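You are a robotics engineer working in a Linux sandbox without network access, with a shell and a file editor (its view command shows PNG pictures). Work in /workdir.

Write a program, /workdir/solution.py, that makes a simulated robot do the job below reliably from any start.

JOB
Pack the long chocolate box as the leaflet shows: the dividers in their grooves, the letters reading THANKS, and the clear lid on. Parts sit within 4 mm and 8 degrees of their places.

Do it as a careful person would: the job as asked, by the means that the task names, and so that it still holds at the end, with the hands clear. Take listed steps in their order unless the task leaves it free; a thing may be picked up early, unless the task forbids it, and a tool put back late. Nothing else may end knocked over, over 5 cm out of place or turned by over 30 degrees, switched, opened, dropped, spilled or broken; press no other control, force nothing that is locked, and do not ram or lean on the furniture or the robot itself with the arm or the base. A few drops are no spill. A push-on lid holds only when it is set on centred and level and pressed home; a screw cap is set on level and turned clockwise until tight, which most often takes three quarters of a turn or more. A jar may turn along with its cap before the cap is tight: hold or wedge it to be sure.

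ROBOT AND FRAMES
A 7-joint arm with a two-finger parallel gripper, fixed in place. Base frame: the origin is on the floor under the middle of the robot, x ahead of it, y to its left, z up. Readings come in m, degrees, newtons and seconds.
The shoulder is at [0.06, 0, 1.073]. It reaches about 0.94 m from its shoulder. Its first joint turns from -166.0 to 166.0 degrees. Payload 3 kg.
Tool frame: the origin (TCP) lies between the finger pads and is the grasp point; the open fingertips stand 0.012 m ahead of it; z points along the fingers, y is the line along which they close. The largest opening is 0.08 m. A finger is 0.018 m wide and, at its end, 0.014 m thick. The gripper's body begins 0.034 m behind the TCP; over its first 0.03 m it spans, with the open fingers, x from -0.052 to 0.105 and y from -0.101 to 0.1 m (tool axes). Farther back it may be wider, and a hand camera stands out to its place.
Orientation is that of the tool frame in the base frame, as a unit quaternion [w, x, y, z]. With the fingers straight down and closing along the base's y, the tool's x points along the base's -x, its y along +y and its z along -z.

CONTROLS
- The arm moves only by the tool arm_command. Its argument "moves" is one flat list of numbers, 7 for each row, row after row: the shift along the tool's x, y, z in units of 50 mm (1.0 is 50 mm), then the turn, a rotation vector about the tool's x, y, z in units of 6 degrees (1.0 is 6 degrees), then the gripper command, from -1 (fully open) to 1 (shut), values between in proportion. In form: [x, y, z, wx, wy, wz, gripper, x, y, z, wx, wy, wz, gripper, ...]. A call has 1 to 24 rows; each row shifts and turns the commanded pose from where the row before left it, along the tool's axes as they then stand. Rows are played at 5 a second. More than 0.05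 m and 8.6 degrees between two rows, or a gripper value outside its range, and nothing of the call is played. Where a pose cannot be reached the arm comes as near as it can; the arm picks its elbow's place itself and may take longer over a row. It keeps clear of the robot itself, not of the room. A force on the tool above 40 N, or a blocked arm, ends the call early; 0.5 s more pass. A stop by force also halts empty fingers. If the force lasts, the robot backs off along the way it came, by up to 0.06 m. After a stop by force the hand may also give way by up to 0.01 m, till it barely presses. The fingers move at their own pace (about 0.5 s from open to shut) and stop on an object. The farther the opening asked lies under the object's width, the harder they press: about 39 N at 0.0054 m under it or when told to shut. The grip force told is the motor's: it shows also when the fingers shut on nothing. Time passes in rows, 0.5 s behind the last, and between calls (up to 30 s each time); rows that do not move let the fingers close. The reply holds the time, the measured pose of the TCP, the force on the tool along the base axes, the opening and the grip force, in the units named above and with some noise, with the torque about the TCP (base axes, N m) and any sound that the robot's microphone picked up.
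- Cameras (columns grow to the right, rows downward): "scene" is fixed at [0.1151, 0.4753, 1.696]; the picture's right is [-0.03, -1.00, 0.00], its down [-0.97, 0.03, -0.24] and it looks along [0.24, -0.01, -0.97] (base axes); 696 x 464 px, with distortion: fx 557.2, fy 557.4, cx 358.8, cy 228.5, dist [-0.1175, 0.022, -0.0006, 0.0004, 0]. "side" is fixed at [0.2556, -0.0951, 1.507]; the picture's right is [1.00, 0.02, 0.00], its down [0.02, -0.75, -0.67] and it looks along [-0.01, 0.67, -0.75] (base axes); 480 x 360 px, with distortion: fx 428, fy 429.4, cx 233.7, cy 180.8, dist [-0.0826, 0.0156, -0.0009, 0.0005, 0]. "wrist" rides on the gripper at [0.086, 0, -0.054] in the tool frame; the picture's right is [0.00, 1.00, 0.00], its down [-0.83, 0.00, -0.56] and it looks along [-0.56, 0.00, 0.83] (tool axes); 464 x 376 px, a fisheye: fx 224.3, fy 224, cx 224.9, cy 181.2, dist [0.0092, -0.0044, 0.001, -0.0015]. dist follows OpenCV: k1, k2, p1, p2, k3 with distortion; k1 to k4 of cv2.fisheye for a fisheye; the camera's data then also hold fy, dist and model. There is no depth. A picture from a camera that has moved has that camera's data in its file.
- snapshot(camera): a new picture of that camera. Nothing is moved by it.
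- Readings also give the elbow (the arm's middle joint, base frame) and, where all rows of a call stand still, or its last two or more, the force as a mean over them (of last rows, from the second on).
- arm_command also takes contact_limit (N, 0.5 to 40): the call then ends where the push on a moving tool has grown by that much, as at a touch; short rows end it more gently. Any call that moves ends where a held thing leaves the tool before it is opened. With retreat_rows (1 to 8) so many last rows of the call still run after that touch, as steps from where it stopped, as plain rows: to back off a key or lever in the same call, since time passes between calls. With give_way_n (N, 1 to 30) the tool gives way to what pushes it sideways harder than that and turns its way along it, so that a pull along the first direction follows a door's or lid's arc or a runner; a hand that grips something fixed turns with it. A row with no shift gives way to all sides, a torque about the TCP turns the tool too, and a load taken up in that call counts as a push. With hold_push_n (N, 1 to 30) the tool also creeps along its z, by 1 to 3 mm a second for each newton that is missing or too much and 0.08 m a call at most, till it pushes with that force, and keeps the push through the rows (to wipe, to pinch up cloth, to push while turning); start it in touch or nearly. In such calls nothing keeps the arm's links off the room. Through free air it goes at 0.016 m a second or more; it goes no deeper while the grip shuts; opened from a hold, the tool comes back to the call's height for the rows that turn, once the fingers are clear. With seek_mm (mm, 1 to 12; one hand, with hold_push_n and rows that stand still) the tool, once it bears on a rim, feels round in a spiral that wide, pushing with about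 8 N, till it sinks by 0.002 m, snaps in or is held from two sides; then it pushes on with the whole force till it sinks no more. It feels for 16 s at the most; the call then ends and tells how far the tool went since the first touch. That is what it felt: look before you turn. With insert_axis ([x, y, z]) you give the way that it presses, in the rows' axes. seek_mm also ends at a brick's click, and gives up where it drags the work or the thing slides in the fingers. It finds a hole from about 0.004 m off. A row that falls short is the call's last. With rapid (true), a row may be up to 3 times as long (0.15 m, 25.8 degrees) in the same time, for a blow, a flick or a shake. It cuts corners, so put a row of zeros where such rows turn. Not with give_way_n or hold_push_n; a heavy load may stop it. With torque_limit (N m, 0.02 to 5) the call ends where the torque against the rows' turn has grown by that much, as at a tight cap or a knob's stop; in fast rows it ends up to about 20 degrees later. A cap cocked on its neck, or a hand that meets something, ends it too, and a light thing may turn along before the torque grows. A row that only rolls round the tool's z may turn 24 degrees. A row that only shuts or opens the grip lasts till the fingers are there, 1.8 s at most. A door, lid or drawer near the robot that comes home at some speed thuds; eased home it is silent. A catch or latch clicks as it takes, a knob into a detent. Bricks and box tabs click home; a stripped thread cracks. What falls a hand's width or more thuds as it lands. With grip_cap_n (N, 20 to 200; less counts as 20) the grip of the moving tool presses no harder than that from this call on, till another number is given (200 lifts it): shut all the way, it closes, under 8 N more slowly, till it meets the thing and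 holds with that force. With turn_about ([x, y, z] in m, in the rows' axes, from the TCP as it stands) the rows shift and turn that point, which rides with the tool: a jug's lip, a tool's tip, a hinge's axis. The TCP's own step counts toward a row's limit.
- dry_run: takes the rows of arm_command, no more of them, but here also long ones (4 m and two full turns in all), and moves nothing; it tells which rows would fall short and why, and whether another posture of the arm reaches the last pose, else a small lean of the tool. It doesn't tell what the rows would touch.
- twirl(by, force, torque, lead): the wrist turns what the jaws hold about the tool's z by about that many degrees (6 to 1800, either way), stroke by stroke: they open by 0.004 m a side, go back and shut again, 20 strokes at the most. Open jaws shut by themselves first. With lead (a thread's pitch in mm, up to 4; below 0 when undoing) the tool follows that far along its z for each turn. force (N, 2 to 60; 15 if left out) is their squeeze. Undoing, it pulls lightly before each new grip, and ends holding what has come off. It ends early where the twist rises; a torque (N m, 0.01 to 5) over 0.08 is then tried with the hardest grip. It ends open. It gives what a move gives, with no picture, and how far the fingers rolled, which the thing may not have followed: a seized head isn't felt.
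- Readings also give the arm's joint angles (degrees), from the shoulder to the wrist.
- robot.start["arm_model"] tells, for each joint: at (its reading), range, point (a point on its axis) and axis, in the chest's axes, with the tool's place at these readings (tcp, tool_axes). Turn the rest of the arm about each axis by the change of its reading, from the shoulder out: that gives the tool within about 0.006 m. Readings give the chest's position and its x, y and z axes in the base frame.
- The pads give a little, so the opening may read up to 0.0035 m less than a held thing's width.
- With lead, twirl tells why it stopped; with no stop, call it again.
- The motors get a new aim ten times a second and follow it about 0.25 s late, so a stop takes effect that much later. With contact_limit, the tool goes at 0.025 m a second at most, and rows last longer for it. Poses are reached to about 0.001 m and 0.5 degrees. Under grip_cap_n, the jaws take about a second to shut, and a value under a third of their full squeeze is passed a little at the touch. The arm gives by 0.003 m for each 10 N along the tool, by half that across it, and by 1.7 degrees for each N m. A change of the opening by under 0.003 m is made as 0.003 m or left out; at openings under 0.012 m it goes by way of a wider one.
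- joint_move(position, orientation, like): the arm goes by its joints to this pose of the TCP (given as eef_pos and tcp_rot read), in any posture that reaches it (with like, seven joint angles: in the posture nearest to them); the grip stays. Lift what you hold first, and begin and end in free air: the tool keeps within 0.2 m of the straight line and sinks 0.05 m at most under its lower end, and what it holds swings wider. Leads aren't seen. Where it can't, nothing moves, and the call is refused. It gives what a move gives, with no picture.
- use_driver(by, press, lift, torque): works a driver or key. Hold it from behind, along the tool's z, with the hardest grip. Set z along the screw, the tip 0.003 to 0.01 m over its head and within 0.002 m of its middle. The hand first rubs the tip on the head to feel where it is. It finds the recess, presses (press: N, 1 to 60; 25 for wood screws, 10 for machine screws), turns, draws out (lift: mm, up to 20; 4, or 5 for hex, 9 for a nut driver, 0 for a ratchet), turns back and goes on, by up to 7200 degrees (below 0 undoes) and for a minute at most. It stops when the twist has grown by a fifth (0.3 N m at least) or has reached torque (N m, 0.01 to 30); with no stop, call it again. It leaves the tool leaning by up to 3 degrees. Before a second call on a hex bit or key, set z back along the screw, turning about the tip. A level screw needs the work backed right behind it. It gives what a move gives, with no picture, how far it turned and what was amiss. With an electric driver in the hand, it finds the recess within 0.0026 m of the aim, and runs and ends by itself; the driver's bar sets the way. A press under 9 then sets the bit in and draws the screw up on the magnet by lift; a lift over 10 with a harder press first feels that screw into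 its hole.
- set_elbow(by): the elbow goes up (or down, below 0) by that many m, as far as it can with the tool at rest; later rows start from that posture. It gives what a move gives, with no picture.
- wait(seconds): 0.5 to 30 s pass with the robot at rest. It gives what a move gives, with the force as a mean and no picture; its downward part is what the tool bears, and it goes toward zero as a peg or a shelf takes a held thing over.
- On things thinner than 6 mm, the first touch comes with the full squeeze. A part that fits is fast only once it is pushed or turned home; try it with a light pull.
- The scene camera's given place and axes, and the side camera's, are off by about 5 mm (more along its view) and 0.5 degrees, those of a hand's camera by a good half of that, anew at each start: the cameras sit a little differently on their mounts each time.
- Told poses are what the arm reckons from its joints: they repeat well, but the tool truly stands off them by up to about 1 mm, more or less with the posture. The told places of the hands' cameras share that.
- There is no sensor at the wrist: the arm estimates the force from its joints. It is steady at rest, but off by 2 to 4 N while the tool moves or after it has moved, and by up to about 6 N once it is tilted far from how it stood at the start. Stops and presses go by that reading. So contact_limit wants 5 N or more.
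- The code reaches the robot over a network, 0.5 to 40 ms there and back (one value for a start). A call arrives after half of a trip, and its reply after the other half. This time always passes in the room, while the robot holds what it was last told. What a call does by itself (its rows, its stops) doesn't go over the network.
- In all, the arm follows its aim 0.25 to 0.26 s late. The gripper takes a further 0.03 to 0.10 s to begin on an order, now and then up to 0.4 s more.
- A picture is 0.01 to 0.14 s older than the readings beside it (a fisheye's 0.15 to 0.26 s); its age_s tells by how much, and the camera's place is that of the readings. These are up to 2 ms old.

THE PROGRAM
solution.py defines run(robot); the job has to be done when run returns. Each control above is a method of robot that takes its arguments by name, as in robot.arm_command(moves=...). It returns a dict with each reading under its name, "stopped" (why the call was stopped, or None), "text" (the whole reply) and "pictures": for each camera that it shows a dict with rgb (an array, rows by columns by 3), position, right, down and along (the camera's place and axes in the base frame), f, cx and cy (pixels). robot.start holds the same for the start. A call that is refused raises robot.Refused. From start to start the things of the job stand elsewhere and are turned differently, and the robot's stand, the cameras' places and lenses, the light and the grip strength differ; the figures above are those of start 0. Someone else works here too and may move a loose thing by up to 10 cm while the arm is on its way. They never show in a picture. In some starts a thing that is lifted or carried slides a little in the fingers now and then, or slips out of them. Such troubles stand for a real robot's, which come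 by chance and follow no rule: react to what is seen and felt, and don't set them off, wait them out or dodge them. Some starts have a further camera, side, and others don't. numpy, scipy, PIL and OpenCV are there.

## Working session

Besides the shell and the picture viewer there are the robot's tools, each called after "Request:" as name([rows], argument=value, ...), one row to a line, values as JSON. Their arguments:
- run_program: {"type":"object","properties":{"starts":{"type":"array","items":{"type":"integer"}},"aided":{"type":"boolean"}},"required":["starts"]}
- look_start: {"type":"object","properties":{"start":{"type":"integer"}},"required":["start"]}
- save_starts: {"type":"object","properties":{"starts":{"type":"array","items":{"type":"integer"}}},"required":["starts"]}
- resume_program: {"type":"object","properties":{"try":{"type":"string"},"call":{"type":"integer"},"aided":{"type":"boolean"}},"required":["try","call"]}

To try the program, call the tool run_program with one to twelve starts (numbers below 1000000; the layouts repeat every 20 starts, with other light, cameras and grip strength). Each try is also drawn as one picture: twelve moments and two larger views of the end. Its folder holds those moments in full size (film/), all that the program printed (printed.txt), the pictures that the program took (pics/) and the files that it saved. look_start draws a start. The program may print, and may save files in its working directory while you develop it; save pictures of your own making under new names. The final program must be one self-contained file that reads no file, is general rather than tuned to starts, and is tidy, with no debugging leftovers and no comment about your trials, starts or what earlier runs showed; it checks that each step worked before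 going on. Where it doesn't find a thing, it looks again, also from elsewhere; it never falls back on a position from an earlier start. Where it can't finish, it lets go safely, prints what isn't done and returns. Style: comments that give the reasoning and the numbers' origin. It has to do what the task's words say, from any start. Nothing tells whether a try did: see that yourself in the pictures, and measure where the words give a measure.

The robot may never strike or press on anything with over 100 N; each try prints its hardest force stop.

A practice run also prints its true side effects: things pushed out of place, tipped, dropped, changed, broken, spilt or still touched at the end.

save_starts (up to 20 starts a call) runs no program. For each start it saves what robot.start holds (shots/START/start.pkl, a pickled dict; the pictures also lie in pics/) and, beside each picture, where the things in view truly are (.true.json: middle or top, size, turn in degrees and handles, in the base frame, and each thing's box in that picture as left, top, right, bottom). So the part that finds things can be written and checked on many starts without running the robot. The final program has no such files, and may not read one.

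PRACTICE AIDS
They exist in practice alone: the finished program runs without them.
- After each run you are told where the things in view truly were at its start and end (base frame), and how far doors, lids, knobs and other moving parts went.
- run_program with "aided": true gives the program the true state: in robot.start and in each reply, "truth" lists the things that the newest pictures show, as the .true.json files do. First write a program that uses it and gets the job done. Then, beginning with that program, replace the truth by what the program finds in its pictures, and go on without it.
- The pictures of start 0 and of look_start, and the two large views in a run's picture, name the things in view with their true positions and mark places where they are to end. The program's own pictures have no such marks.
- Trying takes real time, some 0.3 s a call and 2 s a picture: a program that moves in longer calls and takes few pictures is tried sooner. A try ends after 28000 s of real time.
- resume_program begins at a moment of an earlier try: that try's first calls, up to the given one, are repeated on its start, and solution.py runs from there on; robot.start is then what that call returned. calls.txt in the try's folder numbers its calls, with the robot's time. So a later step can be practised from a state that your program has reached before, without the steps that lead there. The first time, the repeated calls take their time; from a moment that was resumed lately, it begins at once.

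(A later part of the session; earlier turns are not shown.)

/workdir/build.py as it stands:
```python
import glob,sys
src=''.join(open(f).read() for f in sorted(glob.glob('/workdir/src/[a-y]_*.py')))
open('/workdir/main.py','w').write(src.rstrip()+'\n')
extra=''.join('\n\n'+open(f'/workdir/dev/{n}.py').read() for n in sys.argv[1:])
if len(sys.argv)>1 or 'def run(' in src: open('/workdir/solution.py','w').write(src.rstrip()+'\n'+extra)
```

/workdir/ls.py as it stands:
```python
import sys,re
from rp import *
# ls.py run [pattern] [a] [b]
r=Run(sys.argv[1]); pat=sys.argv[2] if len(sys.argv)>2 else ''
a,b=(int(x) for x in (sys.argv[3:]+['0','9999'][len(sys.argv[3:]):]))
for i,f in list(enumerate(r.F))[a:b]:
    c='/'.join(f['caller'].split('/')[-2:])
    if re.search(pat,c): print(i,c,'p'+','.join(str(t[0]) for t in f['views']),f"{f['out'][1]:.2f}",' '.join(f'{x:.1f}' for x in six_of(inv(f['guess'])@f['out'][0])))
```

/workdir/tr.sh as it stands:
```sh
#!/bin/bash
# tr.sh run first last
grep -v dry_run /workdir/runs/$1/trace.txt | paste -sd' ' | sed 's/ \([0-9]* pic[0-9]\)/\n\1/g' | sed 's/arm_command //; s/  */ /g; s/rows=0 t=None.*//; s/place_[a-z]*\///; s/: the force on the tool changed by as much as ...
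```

```bash
cd /workdir && for s in 105 109 113 115; do echo == $s; ./tr.sh 017_start$s 0 400 | grep -B1 'insert.*TOUCH' | grep -v '^--' | grep -v snapshot| sed 's/t=[0-9.]* //; s/w=[0-9.]* //' | cut -c1-170; done; for s in 105 115; do python ls.py 017_start$s 'insert|regrip' 0 62 | sed 's/insert\///' | tail -22; done
```

```text
== 105
101 pic22 insert rows=24 p=[0.4196, -0.21, 0.761] f=[1.3, 0.4, -0.3] 
102 pic22 insert rows=19 p=[0.4183, -0.212, 0.7594] f=[1.3, 0.8, 0.9] stopped in row 16 TOUCH miss [ -1.4 -0.5 -10.1 -0. 0.8 -0. ]
119 pic25 insert rows=24 p=[0.423, -0.2126, 0.7644] f=[2.2, -0.3, 0.7] stopped in row 10 TOUCH miss [ -1.8 -2.2 -15.9 0.3 12. 0.2]
157 pic32 insert rows=24 p=[0.4393, -0.2408, 0.7613] f=[2.1, 0.4, -0.2] 
158 pic32 insert rows=19 p=[0.438, -0.2418, 0.7599] f=[0.7, -1.3, 0.9] stopped in row 16 TOUCH miss [-1.9 0.4 -9.8 0. 0.9 0.1]
== 109
101 pic22 insert rows=24 p=[0.2875, 0.5389, 0.7612] f=[0.2, 1.6, -1.1] 
102 pic22 insert rows=19 p=[0.2862, 0.5378, 0.7611] f=[-0.1, 0.6, 1.2] stopped in row 16 TOUCH miss [ -1.8 0.5 -11.3 -0. 1.2 0.2]
== 113
38 pic10 insert rows=24 p=[0.3205, 0.4327, 0.7596] f=[-1.1, -0.2, 1.7] 
39 pic10 insert rows=18 p=[0.3227, 0.4321, 0.7584] f=[0.4, 0.2, 1.4] stopped in row 15 TOUCH miss [ -0.7 -0.4 -10.1 -0. 1.2 0.2]
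77 pic17 insert rows=24 p=[0.2967, 0.4042, 0.7602] f=[-1.1, 0.5, 0.2] 
78 pic17 insert rows=19 p=[0.2985, 0.4044, 0.7495] f=[-1.3, -0.6, 1.0] stopped in row 19 TOUCH miss [-1.4 0.3 -1. 0.3 0. 0.2]
226 pic47 insert rows=24 p=[0.2875, 0.3922, 0.7621] f=[-0.9, -1.7, -0.7] 
227 pic47 insert rows=14 p=[0.2863, 0.3932, 0.7536] f=[0.9, -0.6, 2.1] stopped in row 13 TOUCH miss [-1.2 0.3 -2.7 0. 0.2 0.1]
235 pic49 insert rows=24 p=[0.2885, 0.393, 0.7661] f=[-1.1, 0.1, -0.7] 
236 pic49 insert rows=14 p=[0.2867, 0.3936, 0.754] f=[-2.0, 0.1, 0.5] stopped in row 14 TOUCH miss [-0.6 0. -0.5 0.1 0.2 0.2]
== 115
101 pic22 insert rows=24 p=[0.3315, 0.3384, 0.759] f=[0.8, -0.4, 2.8] 
102 pic22 insert rows=19 p=[0.3316, 0.337, 0.758] f=[1.9, 1.6, 0.4] stopped in row 16 TOUCH miss [ -1.7 -0. -10.7 -0.1 1.2 -0. ]
140 pic29 insert rows=24 p=[0.363, 0.3208, 0.764] f=[1.4, -1.1, 1.3] 
141 pic29 insert rows=19 p=[0.3617, 0.3182, 0.7578] f=[0.7, -0.6, 1.6] stopped in row 18 TOUCH miss [-1.6 0.2 -5.5 0.1 0.7 -0.1]
28 refit p18 0.89 -0.4 -0.4 -0.1 0.1 0.1 -0.0
32 refit p21 0.79 0.1 -0.0 0.0 -0.3 0.1 0.0
33 check_grip p21 1.00 0.1 -0.1 -1.4 0.0 0.0 -0.0
34 refit p22 0.90 -0.2 -0.0 -0.3 0.0 0.1 -0.1
35 regrip_divider/check_grip p23 1.00 1.9 -0.1 -0.0 0.0 0.0 -0.0
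36 refit p24 0.76 0.8 1.5 0.1 -0.3 0.1 0.7
37 check_grip p24 1.00 -0.1 -0.0 0.0 0.0 0.0 -0.0
38 refit p25 0.88 -0.0 -0.3 0.1 -0.1 0.2 -0.1
39 regrip_divider/check_grip p26 1.00 0.5 -0.1 -0.0 -0.0 0.0 -0.0
40 refit p27 0.77 -0.5 0.4 -0.1 -0.4 0.1 0.1
41 check_grip p27 1.00 -0.1 -0.0 -0.1 -0.0 0.0 -0.0
42 refit p28 0.86 0.3 0.1 0.0 0.0 0.1 -0.2
46 refit p31 0.77 0.3 0.6 0.4 -0.3 0.1 0.0
47 check_grip p31 1.00 0.0 -0.1 -1.2 -0.0 0.0 -0.0
48 refit p32 0.93 -0.7 -0.1 0.3 0.0 0.0 -0.2
49 regrip_divider/check_grip p33 1.00 2.3 -0.1 -0.0 0.0 0.0 -0.0
50 refit p34 0.78 0.2 1.6 0.2 -0.3 0.2 0.8
51 check_grip p34 1.00 -0.1 0.0 -0.1 0.0 0.0 0.0
52 refit p35 0.89 -0.5 0.2 -0.2 0.1 0.1 -0.1
57 refit p40 0.98 -0.5 -0.5 -0.2 -0.0 -0.0 -0.3
58 check_grip p40 0.75 -0.0 -0.1 -0.3 0.0 0.2 -0.0
59 refit p41 0.99 0.4 0.3 -0.4 -0.1 0.0 0.1
21 check_grip p13 1.00 -0.0 -0.1 -0.4 0.0 -0.0 -0.0
22 refit p14 0.91 0.1 -0.6 -0.7 -0.1 0.2 -0.1
26 refit p17 0.78 0.2 -0.2 -0.8 -0.2 0.1 0.1
27 check_grip p17 1.00 -0.0 -0.1 -0.2 0.0 -0.0 -0.0
28 refit p18 0.93 0.0 0.2 -0.5 -0.1 0.1 -0.2
32 refit p21 0.78 1.0 -0.2 -0.5 -0.3 0.0 0.1
33 check_grip p21 1.00 -0.0 -0.1 -0.2 0.0 -0.0 -0.0
34 refit p22 0.90 -0.2 -0.6 -1.1 -0.0 0.1 -0.1
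35 regrip_divider/check_grip p23 1.00 2.3 -0.1 -0.0 0.0 0.0 -0.0
36 refit p24 0.79 -0.1 2.0 -0.8 -0.3 0.1 0.5
37 check_grip p24 1.00 -0.1 -0.0 0.1 0.0 -0.0 0.0
38 refit p25 0.88 -0.3 -0.1 -0.7 0.0 0.1 -0.0
42 refit p28 0.77 -0.4 -0.1 -0.4 -0.2 0.1 0.1
43 check_grip p28 1.00 0.3 -0.1 -4.7 0.0 0.0 -0.0
44 refit p29 0.86 -0.3 -0.1 -1.0 -0.1 0.2 -0.0
45 regrip_divider/check_grip p30 1.00 1.7 -0.2 -0.0 0.0 0.0 -0.0
46 refit p31 0.78 0.4 1.8 -0.0 -0.3 0.1 0.2
47 check_grip p31 1.00 -0.0 -0.0 -0.1 0.0 -0.0 -0.0
48 refit p32 0.85 -0.2 0.0 -0.5 -0.0 0.1 -0.1
55 refit p40 0.94 -1.1 0.4 -0.2 0.0 -0.0 -0.1
56 check_grip p40 0.81 0.3 -0.2 -0.5 -0.1 -0.1 -0.2
57 refit p41 0.98 0.5 -0.4 -0.6 -0.1 -0.0 0.1
```

```bash
cd /workdir && cat > dev/snap.py <<'E'
def run(robot):
    print(robot.start['force'], robot.start['text'][:330])
    robot.snapshot(camera='wrist')
E
python build.py snap; sed -n '100,103p' runs/017_start105/calls.txt
```

```text
100 132.3 s snapshot
101 137.8 s arm_command
102 141.4 s arm_command
103 142.8 s arm_command
```

Request:
resume_program(try="017_start105", call=102)

```text
start 105: the program ran to its end; ended at 141 s after 1 calls; force stops 0; side effects: ch divider4 is still touched; picture: runs/018_start105/film.png
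truly, at the start (base frame, m): long chocolate box middle [0.394, -0.182, 0.729], turned -65.0 degrees; card divider middle [0.523, -0.041, 0.743], turned -149.0 degrees; card divider middle [0.541, -0.072, 0.743], turned -149.0 degrees; card divider middle [0.56, -0.102, 0.743], turned -149.0 degrees; card divider middle [0.579, -0.133, 0.743], turned -149.0 degrees; card divider middle [0.598, -0.164, 0.743], turned -149.0 degrees; pink letter chocolate middle [0.151, -0.29, 0.732], turned -153.0 degrees; yellow letter chocolate middle [0.177, -0.229, 0.732], turned -4.0 degrees; green letter chocolate middle [0.271, -0.244, 0.732], turned 60.0 degrees; blue letter chocolate middle [0.381, -0.494, 0.732], turned -7.0 degrees; orange letter chocolate middle [0.217, -0.464, 0.736], turned -140.0 degrees; purple letter chocolate middle [0.395, -0.327, 0.732], turned 138.0 degrees; clear chocolate box lid middle [0.505, -0.32, 0.736], turned -131.0 degrees; divider rack middle [0.56, -0.102, 0.729], turned -149.0 degrees; setting board middle [0.257, -0.391, 0.724], turned -134.0 degrees; chocolate leaflet middle [0.618, -0.443, 0.853], turned -135.0 degrees
truly, at the end (base frame, m): long chocolate box middle [0.403, -0.18, 0.729], turned -66.0 degrees; card divider middle [0.373, -0.115, 0.737], turned -155.0 degrees; card divider middle [0.388, -0.148, 0.737], turned -155.0 degrees; card divider middle [0.402, -0.18, 0.737], turned -156.0 degrees; card divider middle [0.418, -0.213, 0.75], turned -156.0 degrees; card divider middle [0.598, -0.164, 0.743], turned -149.0 degrees; pink letter chocolate middle [0.151, -0.29, 0.732], turned -153.0 degrees; yellow letter chocolate middle [0.177, -0.229, 0.732], turned -4.0 degrees; green letter chocolate middle [0.271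, -0.244, 0.732], turned 60.0 degrees; blue letter chocolate middle [0.381, -0.494, 0.732], turned -7.0 degrees; orange letter chocolate middle [0.217, -0.464, 0.736], turned -140.0 degrees; purple letter chocolate middle [0.395, -0.327, 0.732], turned 138.0 degrees; clear chocolate box lid middle [0.505, -0.32, 0.736], turned -131.0 degrees; divider rack middle [0.56, -0.102, 0.729], turned -148.0 degrees; setting board middle [0.257, -0.391, 0.724], turned -134.0 degrees; chocolate leaflet middle [0.618, -0.443, 0.853], turned -135.0 degrees
[1.3, 0.8, 0.9] time_s: 141.4
eef_pos: [0.4183, -0.212, 0.7592]
tcp_rot: [-0.007, -0.204, 0.979, 0.0]
force: [1.3, 0.8, 0.9]
moment: [-0.08, 0.15, -0.01]
grip_width: 0.0016
gripper_force: 18.6
joint angles: [-52.3, 23.4, 14.9, 148.1, -34.1, 11.6, -28.4]
elbow: [0.1978, -0.1439, 1.331]
joints allow a turn about the tool's z of: [220.0, -200.0]
c
```

Request:
resume_program(try="017_start115", call=102)

```text
start 115: the program ran to its end; ended at 152 s after 1 calls; force stops 0; side effects: ch divider4 is still touched; picture: runs/019_start115/film.png
truly, at the start (base frame, m): long chocolate box middle [0.297, 0.354, 0.729], turned 139.0 degrees; card divider middle [0.144, 0.644, 0.743], turned -32.0 degrees; card divider middle [0.163, 0.675, 0.743], turned -32.0 degrees; card divider middle [0.182, 0.705, 0.743], turned -32.0 degrees; card divider middle [0.201, 0.736, 0.743], turned -32.0 degrees; card divider middle [0.22, 0.767, 0.743], turned -32.0 degrees; pink letter chocolate middle [0.35, 0.494, 0.732], turned 130.0 degrees; yellow letter chocolate middle [0.35, 0.57, 0.732], turned 109.0 degrees; green letter chocolate middle [0.25, 0.516, 0.732], turned 123.0 degrees; blue letter chocolate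 middle [0.251, 0.601, 0.732], turned -30.0 degrees; orange letter chocolate middle [0.168, 0.527, 0.732], turned 174.0 degrees; purple letter chocolate middle [0.529, 0.423, 0.74], turned -137.0 degrees; clear chocolate box lid middle [0.411, 0.638, 0.736], turned -42.0 degrees; divider rack middle [0.182, 0.705, 0.729], turned -32.0 degrees; setting board middle [0.48, 0.395, 0.724], turned -42.0 degrees
truly, at the end (base frame, m): long chocolate box middle [0.303, 0.359, 0.729], turned 139.0 degrees; card divider middle [0.248, 0.405, 0.737], turned -130.0 degrees; card divider middle [0.275, 0.382, 0.737], turned -131.0 degrees; card divider middle [0.302, 0.359, 0.737], turned -131.0 degrees; card divider middle [0.33, 0.336, 0.75], turned -131.0 degrees; card divider middle [0.218, 0.763, 0.743], turned -32.0 degrees; pink letter chocolate middle [0.35, 0.494, 0.732], turned 130.0 degrees; yellow letter chocolate middle [0.35, 0.57, 0.732], turned 109.0 degrees; green letter chocolate middle [0.25, 0.516, 0.732], turned 123.0 degrees; blue letter chocolate middle [0.251, 0.601, 0.732], turned -30.0 degrees; orange letter chocolate middle [0.168, 0.527, 0.732], turned 174.0 degrees; purple letter chocolate middle [0.529, 0.423, 0.74], turned -137.0 degrees; clear chocolate box lid middle [0.411, 0.638, 0.736], turned -42.0 degrees; setting board middle [0.48, 0.395, 0.724], turned -42.0 degrees; divider rack middle [0.18, 0.703, 0.729], turned -32.0 degrees; chocolate leaflet middle [0.506, 0.757, 0.853], turned -45.0 degrees
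[1.9, 1.6, 0.4] time_s: 151.6
eef_pos: [0.3314, 0.3369, 0.7579]
tcp_rot: [-0.01, -0.414, 0.91, -0.003]
force: [1.9, 1.6, 0.4]
moment: [-0.08, 0.11, -0.1]
grip_width: 0.0016
gripper_force: 22.9
joint angles: [61.2, 23.7, -7.1, 146.3, 15.0, 11.8, -8.9]
elbow: [0.166, 0.172, 1.33]
joints allow a turn about the tool's z of: [160.0, -260.0]
chest po
```

```bash
cd /workdir && ls && wc -l src/*.py && cat src/h_pack.py
```

```text
build.py
c1.py
cal0.npy
dev
ed.py
lib_dev.py
ls.py
m1.py
m2.py
main.py
meas.py
pics
rp.py
runs
shots
show.py
solution.py
src
src_v1
src_v2
start0
t.py
t2.py
t3.py
t4.py
t5.py
t_let.py
t_survey.py
tour2.pkl
tr.sh
v
  135 src/a_geometry.py
  244 src/b_vision.py
  114 src/c_parts.py
  155 src/d_survey.py
  131 src/e_letters.py
  169 src/f_arm.py
  257 src/g_job.py
  453 src/h_pack.py
 1658 total

# ------------------------------------------------------------------------------------------ job

TOUCH = 9               # N; less than 8 is mistaken for a contact when the arm changes direction
PRESS = 2.5             # mm; the arm gives by that much for some 6 N


def wiggle(first, last, swings):
    """Steps from one to another, each put off the straight way by a swing (x, y, turn about z)."""
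    return [np.add(numbers, (x, y, 0, 0, 0, angle))
            for numbers, (x, y, angle) in zip(np.linspace(first, last, len(swings)), swings)]


# The parts have less play than the arm and the camera together can be off by. So each is tipped,
# one corner goes in first with room to spare, and nudges its wall while the part is levelled: that
# leaves all the play to the other side. Where that doesn't help, the part is wiggled as it passes
# the rim, 14 mm over the floor; the lagging arm makes about two thirds of each swing.
# Given are the first corner and the steps of its way, as shifts from its place and turns about
# itself; x points to the camera's side of the hand.
WAYS_IN = dict(
    # 0.5 mm of play to each wall, and 1 mm to each side of a groove. One end follows the other.
    divider=((-CARD[0], 0, -CARD[2]),
             [(1.5, 0, 18, 0, -12, 0),
              *wiggle((1.5, 0, 15.5, 0, -12, 0), (1.5, 0, 11.5, 0, -12, 0), [(0, y, 0) for y in (2, -2, 2, -2, 1)]),
              (1.5, 0, 10, 0, -12, 0), (-1.2, 0, 10, 0, -11, 0),
              *wiggle((-1.6, 0, 10, 0, -8, 0), (-2.4, 0, 10, 0, -2.5, 0), [(0, 0, a) for a in (2.9, -2.9) * 3]),
              (-2.5, 0, 8, 0, -1, 0), (-2.2, 0, 1, 0, 0, 0)]),
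    # 1.75 mm to each divider, whose top is 26 mm up, and 1.5 mm to each wall.
    letter=((-LETTER[0], 0, -LETTER[2]),
            [(1.5, 0, 30, 0, -10, 0), (1.5, 0, 23, 0, -10, 0), (-1.2, 0, 22.5, 0, -9, 0), (-1.2, 0, 21.5, 0, 0, 0),
             *wiggle((0, 0, 15.5, 0, 0, 0), (0, 0, 12, 0, 0, 0),
                     [(-1, 1.6, 0), (-1, -1.6, 0), (1, -1.6, 0), (1, 1.6, 0)] * 2),
             (0, 0, 10, 0, 0, 0), (0, 0, 1, 0, 0, 0)]),
    # About 1 mm all round the walls; it is levelled first across the box and then along it.
    lid=(-LID, [(-1.8, -1.8, 18, 6, -3, 0), (-1.8, -1.8, 11, 6, -3, 0), (1.5, 1.5, 10.8, 6, -3, 0),
                (1.5, 1.5, 10.5, 0, -3, 0), (1.5, 0.8, 10, 0, 0, 0), (0.5, 0.3, 6, 0, 0, 0), (0.5, 0.3, 0, 0, 0, 0)]))


def way_in(kind, place, grip):
    """The tool's poses on the way into a place."""
    corner, steps = WAYS_IN[kind]
    tool = place @ inv(grip)
    pivot = nearest_way(place, tool) @ shift(*corner)
    return [pivot @ step(numbers) @ inv(pivot) @ tool for numbers in steps]


def from_above(top, depth, pitch=0):
    """The tool's pose in a part's frame, closing along its y, with the fingertips reaching `depth`
    below its top."""
    tips = 12 * np.cos(np.radians(pitch)) + 9 * abs(np.sin(np.radians(pitch)))
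    return shift(z=top - depth + tips) @ DOWN @ turn(y=pitch)


def effort(pick, put):
    """Less is better: little turning of the wrist, well away from its stops."""
    a, b = polar(pick)[3], polar(put)[3]
    return abs(a - b) + abs(a - 230) / 2 + abs(b - 230) / 2


def in_place(where, place):
    """Whether a part sits within the 4 mm and 8 degrees that the job allows."""
    miss = six_of(inv(place) @ where)
    return np.linalg.norm(miss[:3]) < 4 and np.linalg.norm(miss[3:]) < 8


class Packer(Workplace):
    """The steps of the job. Each may be begun again after a trouble, with or without its part in hand."""

    def __init__(self, robot):
        super().__init__(robot)
        self.hold = None            # how the held part was taken, and where from
        self.origin = None
        self.jolted = False         # whether it has since been pushed against something
        self.rack_home = None       # once the rack has been drawn away: the hold, and where it stood

    # -- taking and putting

    def can_put(self, kind, place, grip, opening, *gone):
        way = way_in(kind, place, grip)
        return all(self.feasible(tool, opening, 'box', *gone) for tool in (way[0], way[2], way[-1]))

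    def plan_hold(self, kind, name, part, holds, openings, places):
        """Of the holds (tool poses in the part's frame) and their mirror images, the first with
        which the part can be both taken and put into one of the places; or None."""
        for hold in holds:
            plans = [(effort(part @ way, place @ way), way) for way in (hold, turn(z=180) @ hold)
                     if self.feasible(part @ way, openings[0], name)
                     for place in places if self.can_put(kind, place, inv(way), openings[1], name)]
            if plans:
                return min(plans, key=lambda plan: plan[0])[1]
        return None

    def pick(self, name, part, hold):
        """Come down over a part and take it."""
        tool = part @ hold
        self.arm.move(hover(tool), raised(tool, 24))
        if not self.arm.move(tool, stride=5, touch=TOUCH):
            self.lift()
            raise Trouble(f'the fingers met something on the way to the {name}')
        self.origin = part
        self.take(name, part, hold)

    def take(self, name, part, hold):
        """Shut the fingers; they have to stop on the part's width, less the 3.5 mm that the pads may give."""
        arm, opening, width = self.arm, self.arm.opening, 2 * np.abs(hold[:3, 1]) @ half_size(name)
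        arm.set_opening(0)
        if not max(width - 3.5, EMPTY) < arm.width < width + 1.5:
            self.release(opening)
            raise Trouble(f'the fingers did not get the {name}')
        # The pads bring the part to their middle and square to themselves.
        planned, measured = inv(hold), inv(arm.tool) @ part
        self.held, self.grip = name, shift(*(measured - planned)[:3, 3] * (1, 0, 1)) @ planned
        self.hold, self.jolted = hold, False
        self.parts.pop(name, None)

    def lift(self):
        self.arm.move(hover(self.arm.tool), stride=15)

    def release(self, opening):
        self.arm.set_opening(opening)
        self.held = None
        self.lift()

    def lower(self, where):
        """Carry the held part to a pose, the last bit gently and only till it touches."""
        tool = where @ inv(self.grip)
        self.go([hover(tool)])
        self.arm.move(raised(tool, 14))
        self.arm.move(tool, stride=3, touch=TOUCH)

    def set_down(self, where, opening):
        self.lower(where)
        self.parts[self.held] = flat(*where[:2, 3], heading_of(where), where[2, 3])
        self.release(opening)

    def check_grip(self, view, x=1.2, z=2.5):
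        """Measure the held part again, given how far it may have slid along the pads in x and z.
        It only turns between them when it is jolted. Returns whether it showed clearly."""
        view, guess = copy.copy(view), view.tool @ self.grip
        sigma = (x, 0.5, z, 0.2, 3 if self.jolted else 0.7, 0.4)
        view.hand = [] if self.held == 'divider' else view.hand[:len(hand_blocks(0))]
        if self.held == 'lid':
            where, share = fit_lid(view, guess, sigma)
        elif self.held == 'divider':    # its one corner can't tell a turn from a slide
            where, share = fit(HELD_CARD, [view], guess, np.multiply(sigma, (0.5, 1, 1, 1, 0, 1)), reach=14)
        else:
            where, share = fit(letter_model(self.held), [view], guess, sigma, reach=12)
        if share < (0.8 if self.held == 'divider' else 0.55):
            return False
        self.grip = inv(view.tool) @ where
        return True

    def insert(self, kind, place_in, either_way, opening):
        """Put the held part into its place, which `place_in` gives for a pose of the box, and let
        go. Returns the place, turned as the part is."""
        arm, place = self.arm, place_in(self.parts['box'])
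        ways = [way for way in both_ways(place)[:1 + either_way] if self.can_put(kind, way, self.grip, opening)]
        if not ways:
            raise Trouble(f'the place for the {self.held} is out of reach')
        place = min(ways, key=lambda way: effort(arm.tool, way @ inv(self.grip)))
        for aside in (0, 25, -25):      # another background may show the held part better
            view = self.look_over(place @ inv(self.grip), aside)
            place = nearest_way(place_in(self.refit('box', view)), place)
            if self.check_grip(view):
                break
        over = way_in(kind, place, self.grip)[0]
        arm.move(raised(over, max(CARRY_HEIGHT - over[2, 3], 10)), raised(over, 10))
        arm.move(raised(over, 2))
        # From here the box is seen as the part was, so that the errors of the camera's mount cancel.
        place = nearest_way(place_in(self.refit('box', self.look())), place)
        way = way_in(kind, place, self.grip)
        if kind == 'letter':        # the fingertips have to stay over the rim
            tips = apply(way[-1], finger_points(opening))[:, 2].min() - self.parts['box'][2, 3]
            way[-1] = raised(way[-1], max(RIM + 1 - tips, 0))
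        if not arm.move(*way, stride=2, touch=TOUCH) and distance(arm.tool, way[-1]) > 2.5:
            self.jolted = True
            self.lift()
            raise Trouble(f'the {self.held} did not go in')
        self.release(opening)
        # The box has gone along with the nudge.
        self.parts['box'] = levelled(shift(*(way[-1] @ self.grip - place)[:2, 3]) @ self.parts['box'])
        return place

    def confirm(self, model, place_in, turned, least):
        """Whether the part that was just let go shows in its place, from one side or the other."""
        tool = self.arm.tool
        for aside in (35, -35):
            view = self.look_over(raised(tool, -20), aside)
            box = self.refit('box', view)
            place = nearest_way(place_in(box), turned)
            where, share = fit(model, [view], place, (1.2, 1.2, 1.2, 2, 2, 1.5), BOX.at(box), 5)
            if share > least and in_place(where, place):
                return True
        return False

    # -- sliding

    def plan_slide(self, name, half, holds, opening, serves):
        """For the rack or the lid: a hold, and the shortest free way over the table to a pose that serves."""
        self.survey()
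        start = self.parts[name]
        room = self.bare | self.chart.covered(start, half[0] + 15, half[1] + 15)
        others, shell = self.others(name), Block(-half, half).surface(10)
        holds = [hold for hold in holds if self.feasible(start @ hold, opening, name)]
        steps = [0, 15, -15, 30, -30, 45, -45, 60, -60, 80, -80, 110, -110, 150, -150]
        changes = [(x, y, angle) for x in steps for y in steps for angle in (0, 12, -12, 24, -24)]
        for change in sorted(changes, key=lambda change: np.hypot(*change[:2]) + abs(change[2]))[1:] if holds else ():
            way = [start @ flat(*np.multiply(change, share)) for share in (0.25, 0.5, 0.75, 1)]
            # It has to serve even if the part stays a little behind.
            if (all(block.gap(apply(at, shell)).min() > 4 for at in way for block in others)
                    and serves(start @ flat(*np.multiply(change, 0.8))) and serves(way[-1])
                    and all(room[self.chart.covered(at, *half[:2])].mean() > 0.95 for at in way)):
                for hold in holds:
                    if all(self.feasible(at @ hold, opening, name) for at in way):
                        return hold, way
        raise Trouble(f'there is no room to slide the {name}')

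    def slide_rack(self, hold, goal):
        """Take the rack by its plate and draw it over the table."""
        self.arm.set_opening(74)
        rack = self.refit('rack', self.look_over(self.parts['rack'] @ hold))
        self.pick('rack', rack, hold)
        try:
            self.arm.move(raised(flat(*goal[:2, 3], heading_of(goal), rack[2, 3]) @ hold, 0.5), stride=4, touch=TOUCH)
        finally:
            self.parts['rack'] = levelled(self.arm.tool @ self.grip)
            self.release(74)

    def slide_lid(self):
        """Draw the lid out from under the leaflet, with the fingertips on its top."""
        presses = [turn(z=spin) @ from_above(LID[2], PRESS, pitch) for pitch in (0, -8) for spin in (90, -90)]
        press, way = self.plan_slide('lid', LID, presses, 50, lambda lid: self.plan_lid(lid) is not None)
        self.arm.set_opening(50)
        lid = self.refit('lid', self.look_over(self.parts['lid'] @ press))
        self.arm.move(hover(lid @ press), raised(lid @ press, 10))
        self.arm.move(*(flat(*at[:2, 3], heading_of(at), lid[2, 3]) @ press for at in (lid, *way)), stride=4)
        self.parts['lid'] = way[-1]
        self.lift()

    # -- dividers

    def plan_divider(self, rack, source, index):
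        """The hand is tipped where it has to reach far or keep clear of something."""
        holds = [from_above(CARD[2], 15, pitch) for pitch in (0, 10, -10, 20, -15)]
        places = both_ways(groove(self.parts['box'], index))
        return self.plan_hold('divider', 'rack', slot(rack, source), holds, (14, 14), places)

    def fetch_divider(self, index):
        """Take the nearest divider; if it is too far off or under the leaflet, draw the rack nearer."""
        source = min(self.slots, key=lambda i: polar(slot(self.parts['rack'], i))[0])
        if self.plan_divider(self.parts['rack'], source, index) is None:
            holds = [flat(0, y, spin) @ from_above(2 * PLATE[2], 7) for y in (0, 45, -45, 75, -75) for spin in (90, -90)]
            hold, way = self.plan_slide('rack', PLATE, holds, 74, lambda rack: all(
                self.plan_divider(rack, i, index) is not None for i in self.slots))
            self.rack_home = self.rack_home or (hold, self.parts['rack'])
            self.slide_rack(hold, way[-1])
        hold = self.plan_divider(self.parts['rack'], source, index)
        if hold is None:
            raise Trouble('no divider is in reach')
        self.arm.set_opening(14)
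        rack = self.refit('rack', self.look_over(slot(self.parts['rack'], source) @ hold))
        self.pick('divider', slot(rack, source), hold)
        self.slots.remove(source)
        self.lift()

    def regrip_divider(self):
        """Let the divider drop onto its edge on the table, between loosened fingers, and take it anew."""
        arm, card = self.arm, self.arm.tool @ self.grip
        heading = heading_of(card) - azimuth(card[:3, 3])
        stands = (flat(*spot, azimuth(spot) + heading + angle, CARD[2])
                  for spot in self.free_spots('divider', card[:2, 3]) for angle in (0, 30, -30, 60, -60))
        stand = next((stand for stand in stands if self.feasible(stand @ self.hold, 14)), None)
        if stand is None:
            raise Trouble('there is no room to stand the divider')
        self.lower(raised(stand, 2))
        arm.set_opening(7)
        arm.move(stand @ self.hold, stride=3, touch=TOUCH)
        self.take('divider', stand, self.hold)
        arm.move(raised(arm.tool, 20), stride=15)
        self.check_grip(self.look(), x=6, z=0.3)

    def place_divider(self, index):
        if not self.held:
            self.fetch_divider(index)
        elif self.jolted:
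            self.regrip_divider()
        place_in = partial(groove, index=index)
        place = self.insert('divider', place_in, True, 14)
        self.grooves.add(index)
        if not self.confirm(SEATED_CARD, place_in, place, 0.6):
            print('UNCONFIRMED divider', index)

    # -- letters

    def plan_letter(self, letter, where):
        """A hold across the letter's height, so that the fingers come down over the box's walls and
        not on the dividers; or None."""
        if tilt_of(where) > 40:
            return None
        places = both_ways(cell(self.parts['box'], letter))[:1 + (letter in TWO_WAY)]
        holds = [from_above(LETTER[2], 11, pitch) for pitch in (0, 10, -10, 20, -20)]
        return self.plan_hold('letter', letter, where, holds, (42, 38), places)

    def free_spots(self, name, near):
        """Bare places on the table to put a part down, the nearest first."""
        room = ndimage.distance_transform_edt(self.bare) * self.chart.CELL
        spots = self.chart.xy[::8, ::8][room[::8, ::8] > 45]
        points = np.column_stack([spots, np.full(len(spots), 5)])
        spots = spots[np.min([block.gap(points) for block in self.others(name)], 0) > 50]
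        radius = np.linalg.norm(spots - SHOULDER[:2], axis=1)
        picked = []
        for spot in spots[np.argsort(np.linalg.norm(spots - near, axis=1) + 2 * np.abs(radius - 480).clip(120))]:
            if all(np.linalg.norm(spot - other) > 55 for other in picked):
                picked.append(spot)
        return picked[:14]

    def plan_shift(self, letter, where):
        """For a letter that can't go straight into the box: a hold, and a pose to let go of it in,
        from which it can. One that lies on its side or face is tipped over its edge."""
        faces = (turn(), turn(x=180), turn(x=90), turn(x=-90), turn(y=90), turn(y=-90))
        resting = max(faces, key=lambda face: (where @ face)[2, 2])
        top = np.abs(resting[:3, 2]) @ LETTER
        moves = []          # the pitch to take it at, the hold, and the pitch to let go at
        for frame in (resting @ turn(z=spin) for spin in (0, 90, 180, 270)):
            side = frame[2, 0]          # 1 where the strokes face the camera
            if tilt_of(where) < 45:
                ways = [(pitch, 13, pitch) for pitch in (0, 15, -15, 30, 40)]
            elif side > 0.5 or tilt_of(where) > 135:
                ways = [(-18, 18, 45), (-10, 18, 48)]
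            else:
                ways = [(45, 18, -18), (38, 18, -20)] if side < -0.5 else []
            moves += [(abs(pitch), frame @ from_above(top, depth, pitch), last) for pitch, depth, last in ways]
        spots = self.free_spots(letter, where[:2, 3])
        for _, hold, last_pitch in sorted(moves, key=lambda move: move[0]):
            if not self.feasible(where @ hold, 42, letter):
                continue
            for spot in spots:
                for spin in sorted(range(100, 380, 30), key=lambda spin: abs(spin - polar(where @ hold)[3])):
                    drop = flat(*spot, azimuth(spot) + spin) @ DOWN @ turn(y=last_pitch) @ pose(axes=hold[:3, :3].T)
                    drop = raised(drop, 0.7 - foot_of(drop))
                    if self.feasible(drop @ hold, 50, letter) and (tilt_of(drop) > 45 or self.plan_letter(
                            letter, flat(*spot, heading_of(drop), LETTER[2])) is not None):
                        return hold, drop
        raise Trouble(f'there is no way to take the {letter}')

    def take_letter(self, letter, where, read, hold):
        self.arm.set_opening(42)
        view = self.look_over(where @ hold)
        sigma = np.where(np.abs(where[2, :3]) > 0.7, 0.3, 1.5)      # it can't have moved up or down
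        seen, share = fit(letter_model(letter, read), [view], where, (*sigma, *(0.6 / sigma)),
                          self.blocks('box', 'rack', 'leaflet'), 6)
        if share < 0.5:
            raise Missing(letter)
        self.pick(letter, seen, hold)
        self.jolted = tilt_of(seen) % 90 > 5        # a propped letter's tilt is only roughly known
        self.lift()

    def fetch_letter(self, letter):
        for _ in range(4):
            self.arm.set_opening(80)
            where, read = self.measure_letter(letter)
            hold = self.plan_letter(letter, where) if read else None
            if hold is not None:
                self.take_letter(letter, where, read, hold)
                return
            hold, drop = self.plan_shift(letter, where)
            self.take_letter(letter, where, read, hold)
            self.set_down(drop, 50)
        raise Trouble(f'the {letter} could not be turned up')

    def place_letter(self, letter):
        if not self.held:
            self.fetch_letter(letter)
        place_in = partial(cell, letter=letter)
        place = self.insert('letter', place_in, letter in TWO_WAY, 38)
        self.cells.add(letter)
        if not self.confirm(Model(stroke_edges(letter)), place_in, place, 0.7):
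            print('UNCONFIRMED', letter)

    # -- lid

    def plan_lid(self, lid):
        holds = [from_above(LID[2], 16, pitch) for pitch in (0, 10, -10)]
        return self.plan_hold('lid', 'lid', lid, holds, (60, 62), both_ways(lid_seat(self.parts['box'])))

    def place_lid(self):
        if not self.held:
            if self.plan_lid(self.parts['lid']) is None:
                self.slide_lid()
            hold = self.plan_lid(self.parts['lid'])
            self.arm.set_opening(60)
            lid = self.refit('lid', self.look_over(self.parts['lid'] @ hold))
            self.pick('lid', lid, hold)
            self.lift()
        self.insert('lid', lid_seat, True, 62)
        if not self.closed():
            print('UNCONFIRMED lid')

    def closed(self):
        """Whether the lid shows in its place, with the word under it. The box's walls can't be
        made out through the lid, so the letters tell where the box is."""
        box = self.parts['box']
        for back in (60, 30):
            view = self.look_from(box @ flat(0, 0, spin, 115) @ shift(-back) @ DOWN for spin in (90, -90, 0, 180))
            offsets = []
            for letter in WORD:
                where, share = fit(Model(stroke_edges(letter)), [view], cell(box, letter), (2, 2, 1, 1, 1, 2), reach=6)
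                if share > 0.7:
                    offsets.append((where - cell(box, letter))[:3, 3])
            if len(offsets) > 3:        # glare or the ribbon may hide one or two
                seat = lid_seat(shift(*np.mean(offsets, 0)[:2]) @ box)
                lid, share = fit_lid(view, seat, (2, 2, 2, 1, 1, 1))
                if share > 0.5 and in_place(lid, seat):
                    return True
        return False

    # -- the whole

    def attempt(self, action, *arguments):
        for _ in range(5):
            try:
                return action(*arguments)
            except Trouble as trouble:
                print(action.__name__, *[a for a in arguments if not hasattr(a,'shape')], ':', trouble)
                if self.held and 'slipped' in str(trouble):
                    name, where = self.held, self.arm.tool @ self.grip
                    self.release(80)
                    print('LOST', name, where[:3, 3].round())
                    self.parts[name] = flat(*where[:2, 3], heading_of(where), 15)
                    if name == 'divider':
                        self.look_from(self.viewpoints(self.parts[name][:3, 3], 200, (15, 0, 35), (210, 180, 250, 290)))
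                        raise
                    self.search(name)
                elif isinstance(trouble, Missing):
                    self.search(trouble.name)
        raise Trouble('gave up')

    def pack(self):
        self.attempt(self.survey)
        for index in range(5):
            self.attempt(self.place_divider, index)
        if self.rack_home:
            self.attempt(self.slide_rack, *self.rack_home)
        for letter in WORD:
            self.attempt(self.place_letter, letter)
        self.attempt(self.place_lid)


def run(robot):
    try:
        Packer(robot).pack()
    except Trouble as trouble:
        print('FAILED', trouble)
```

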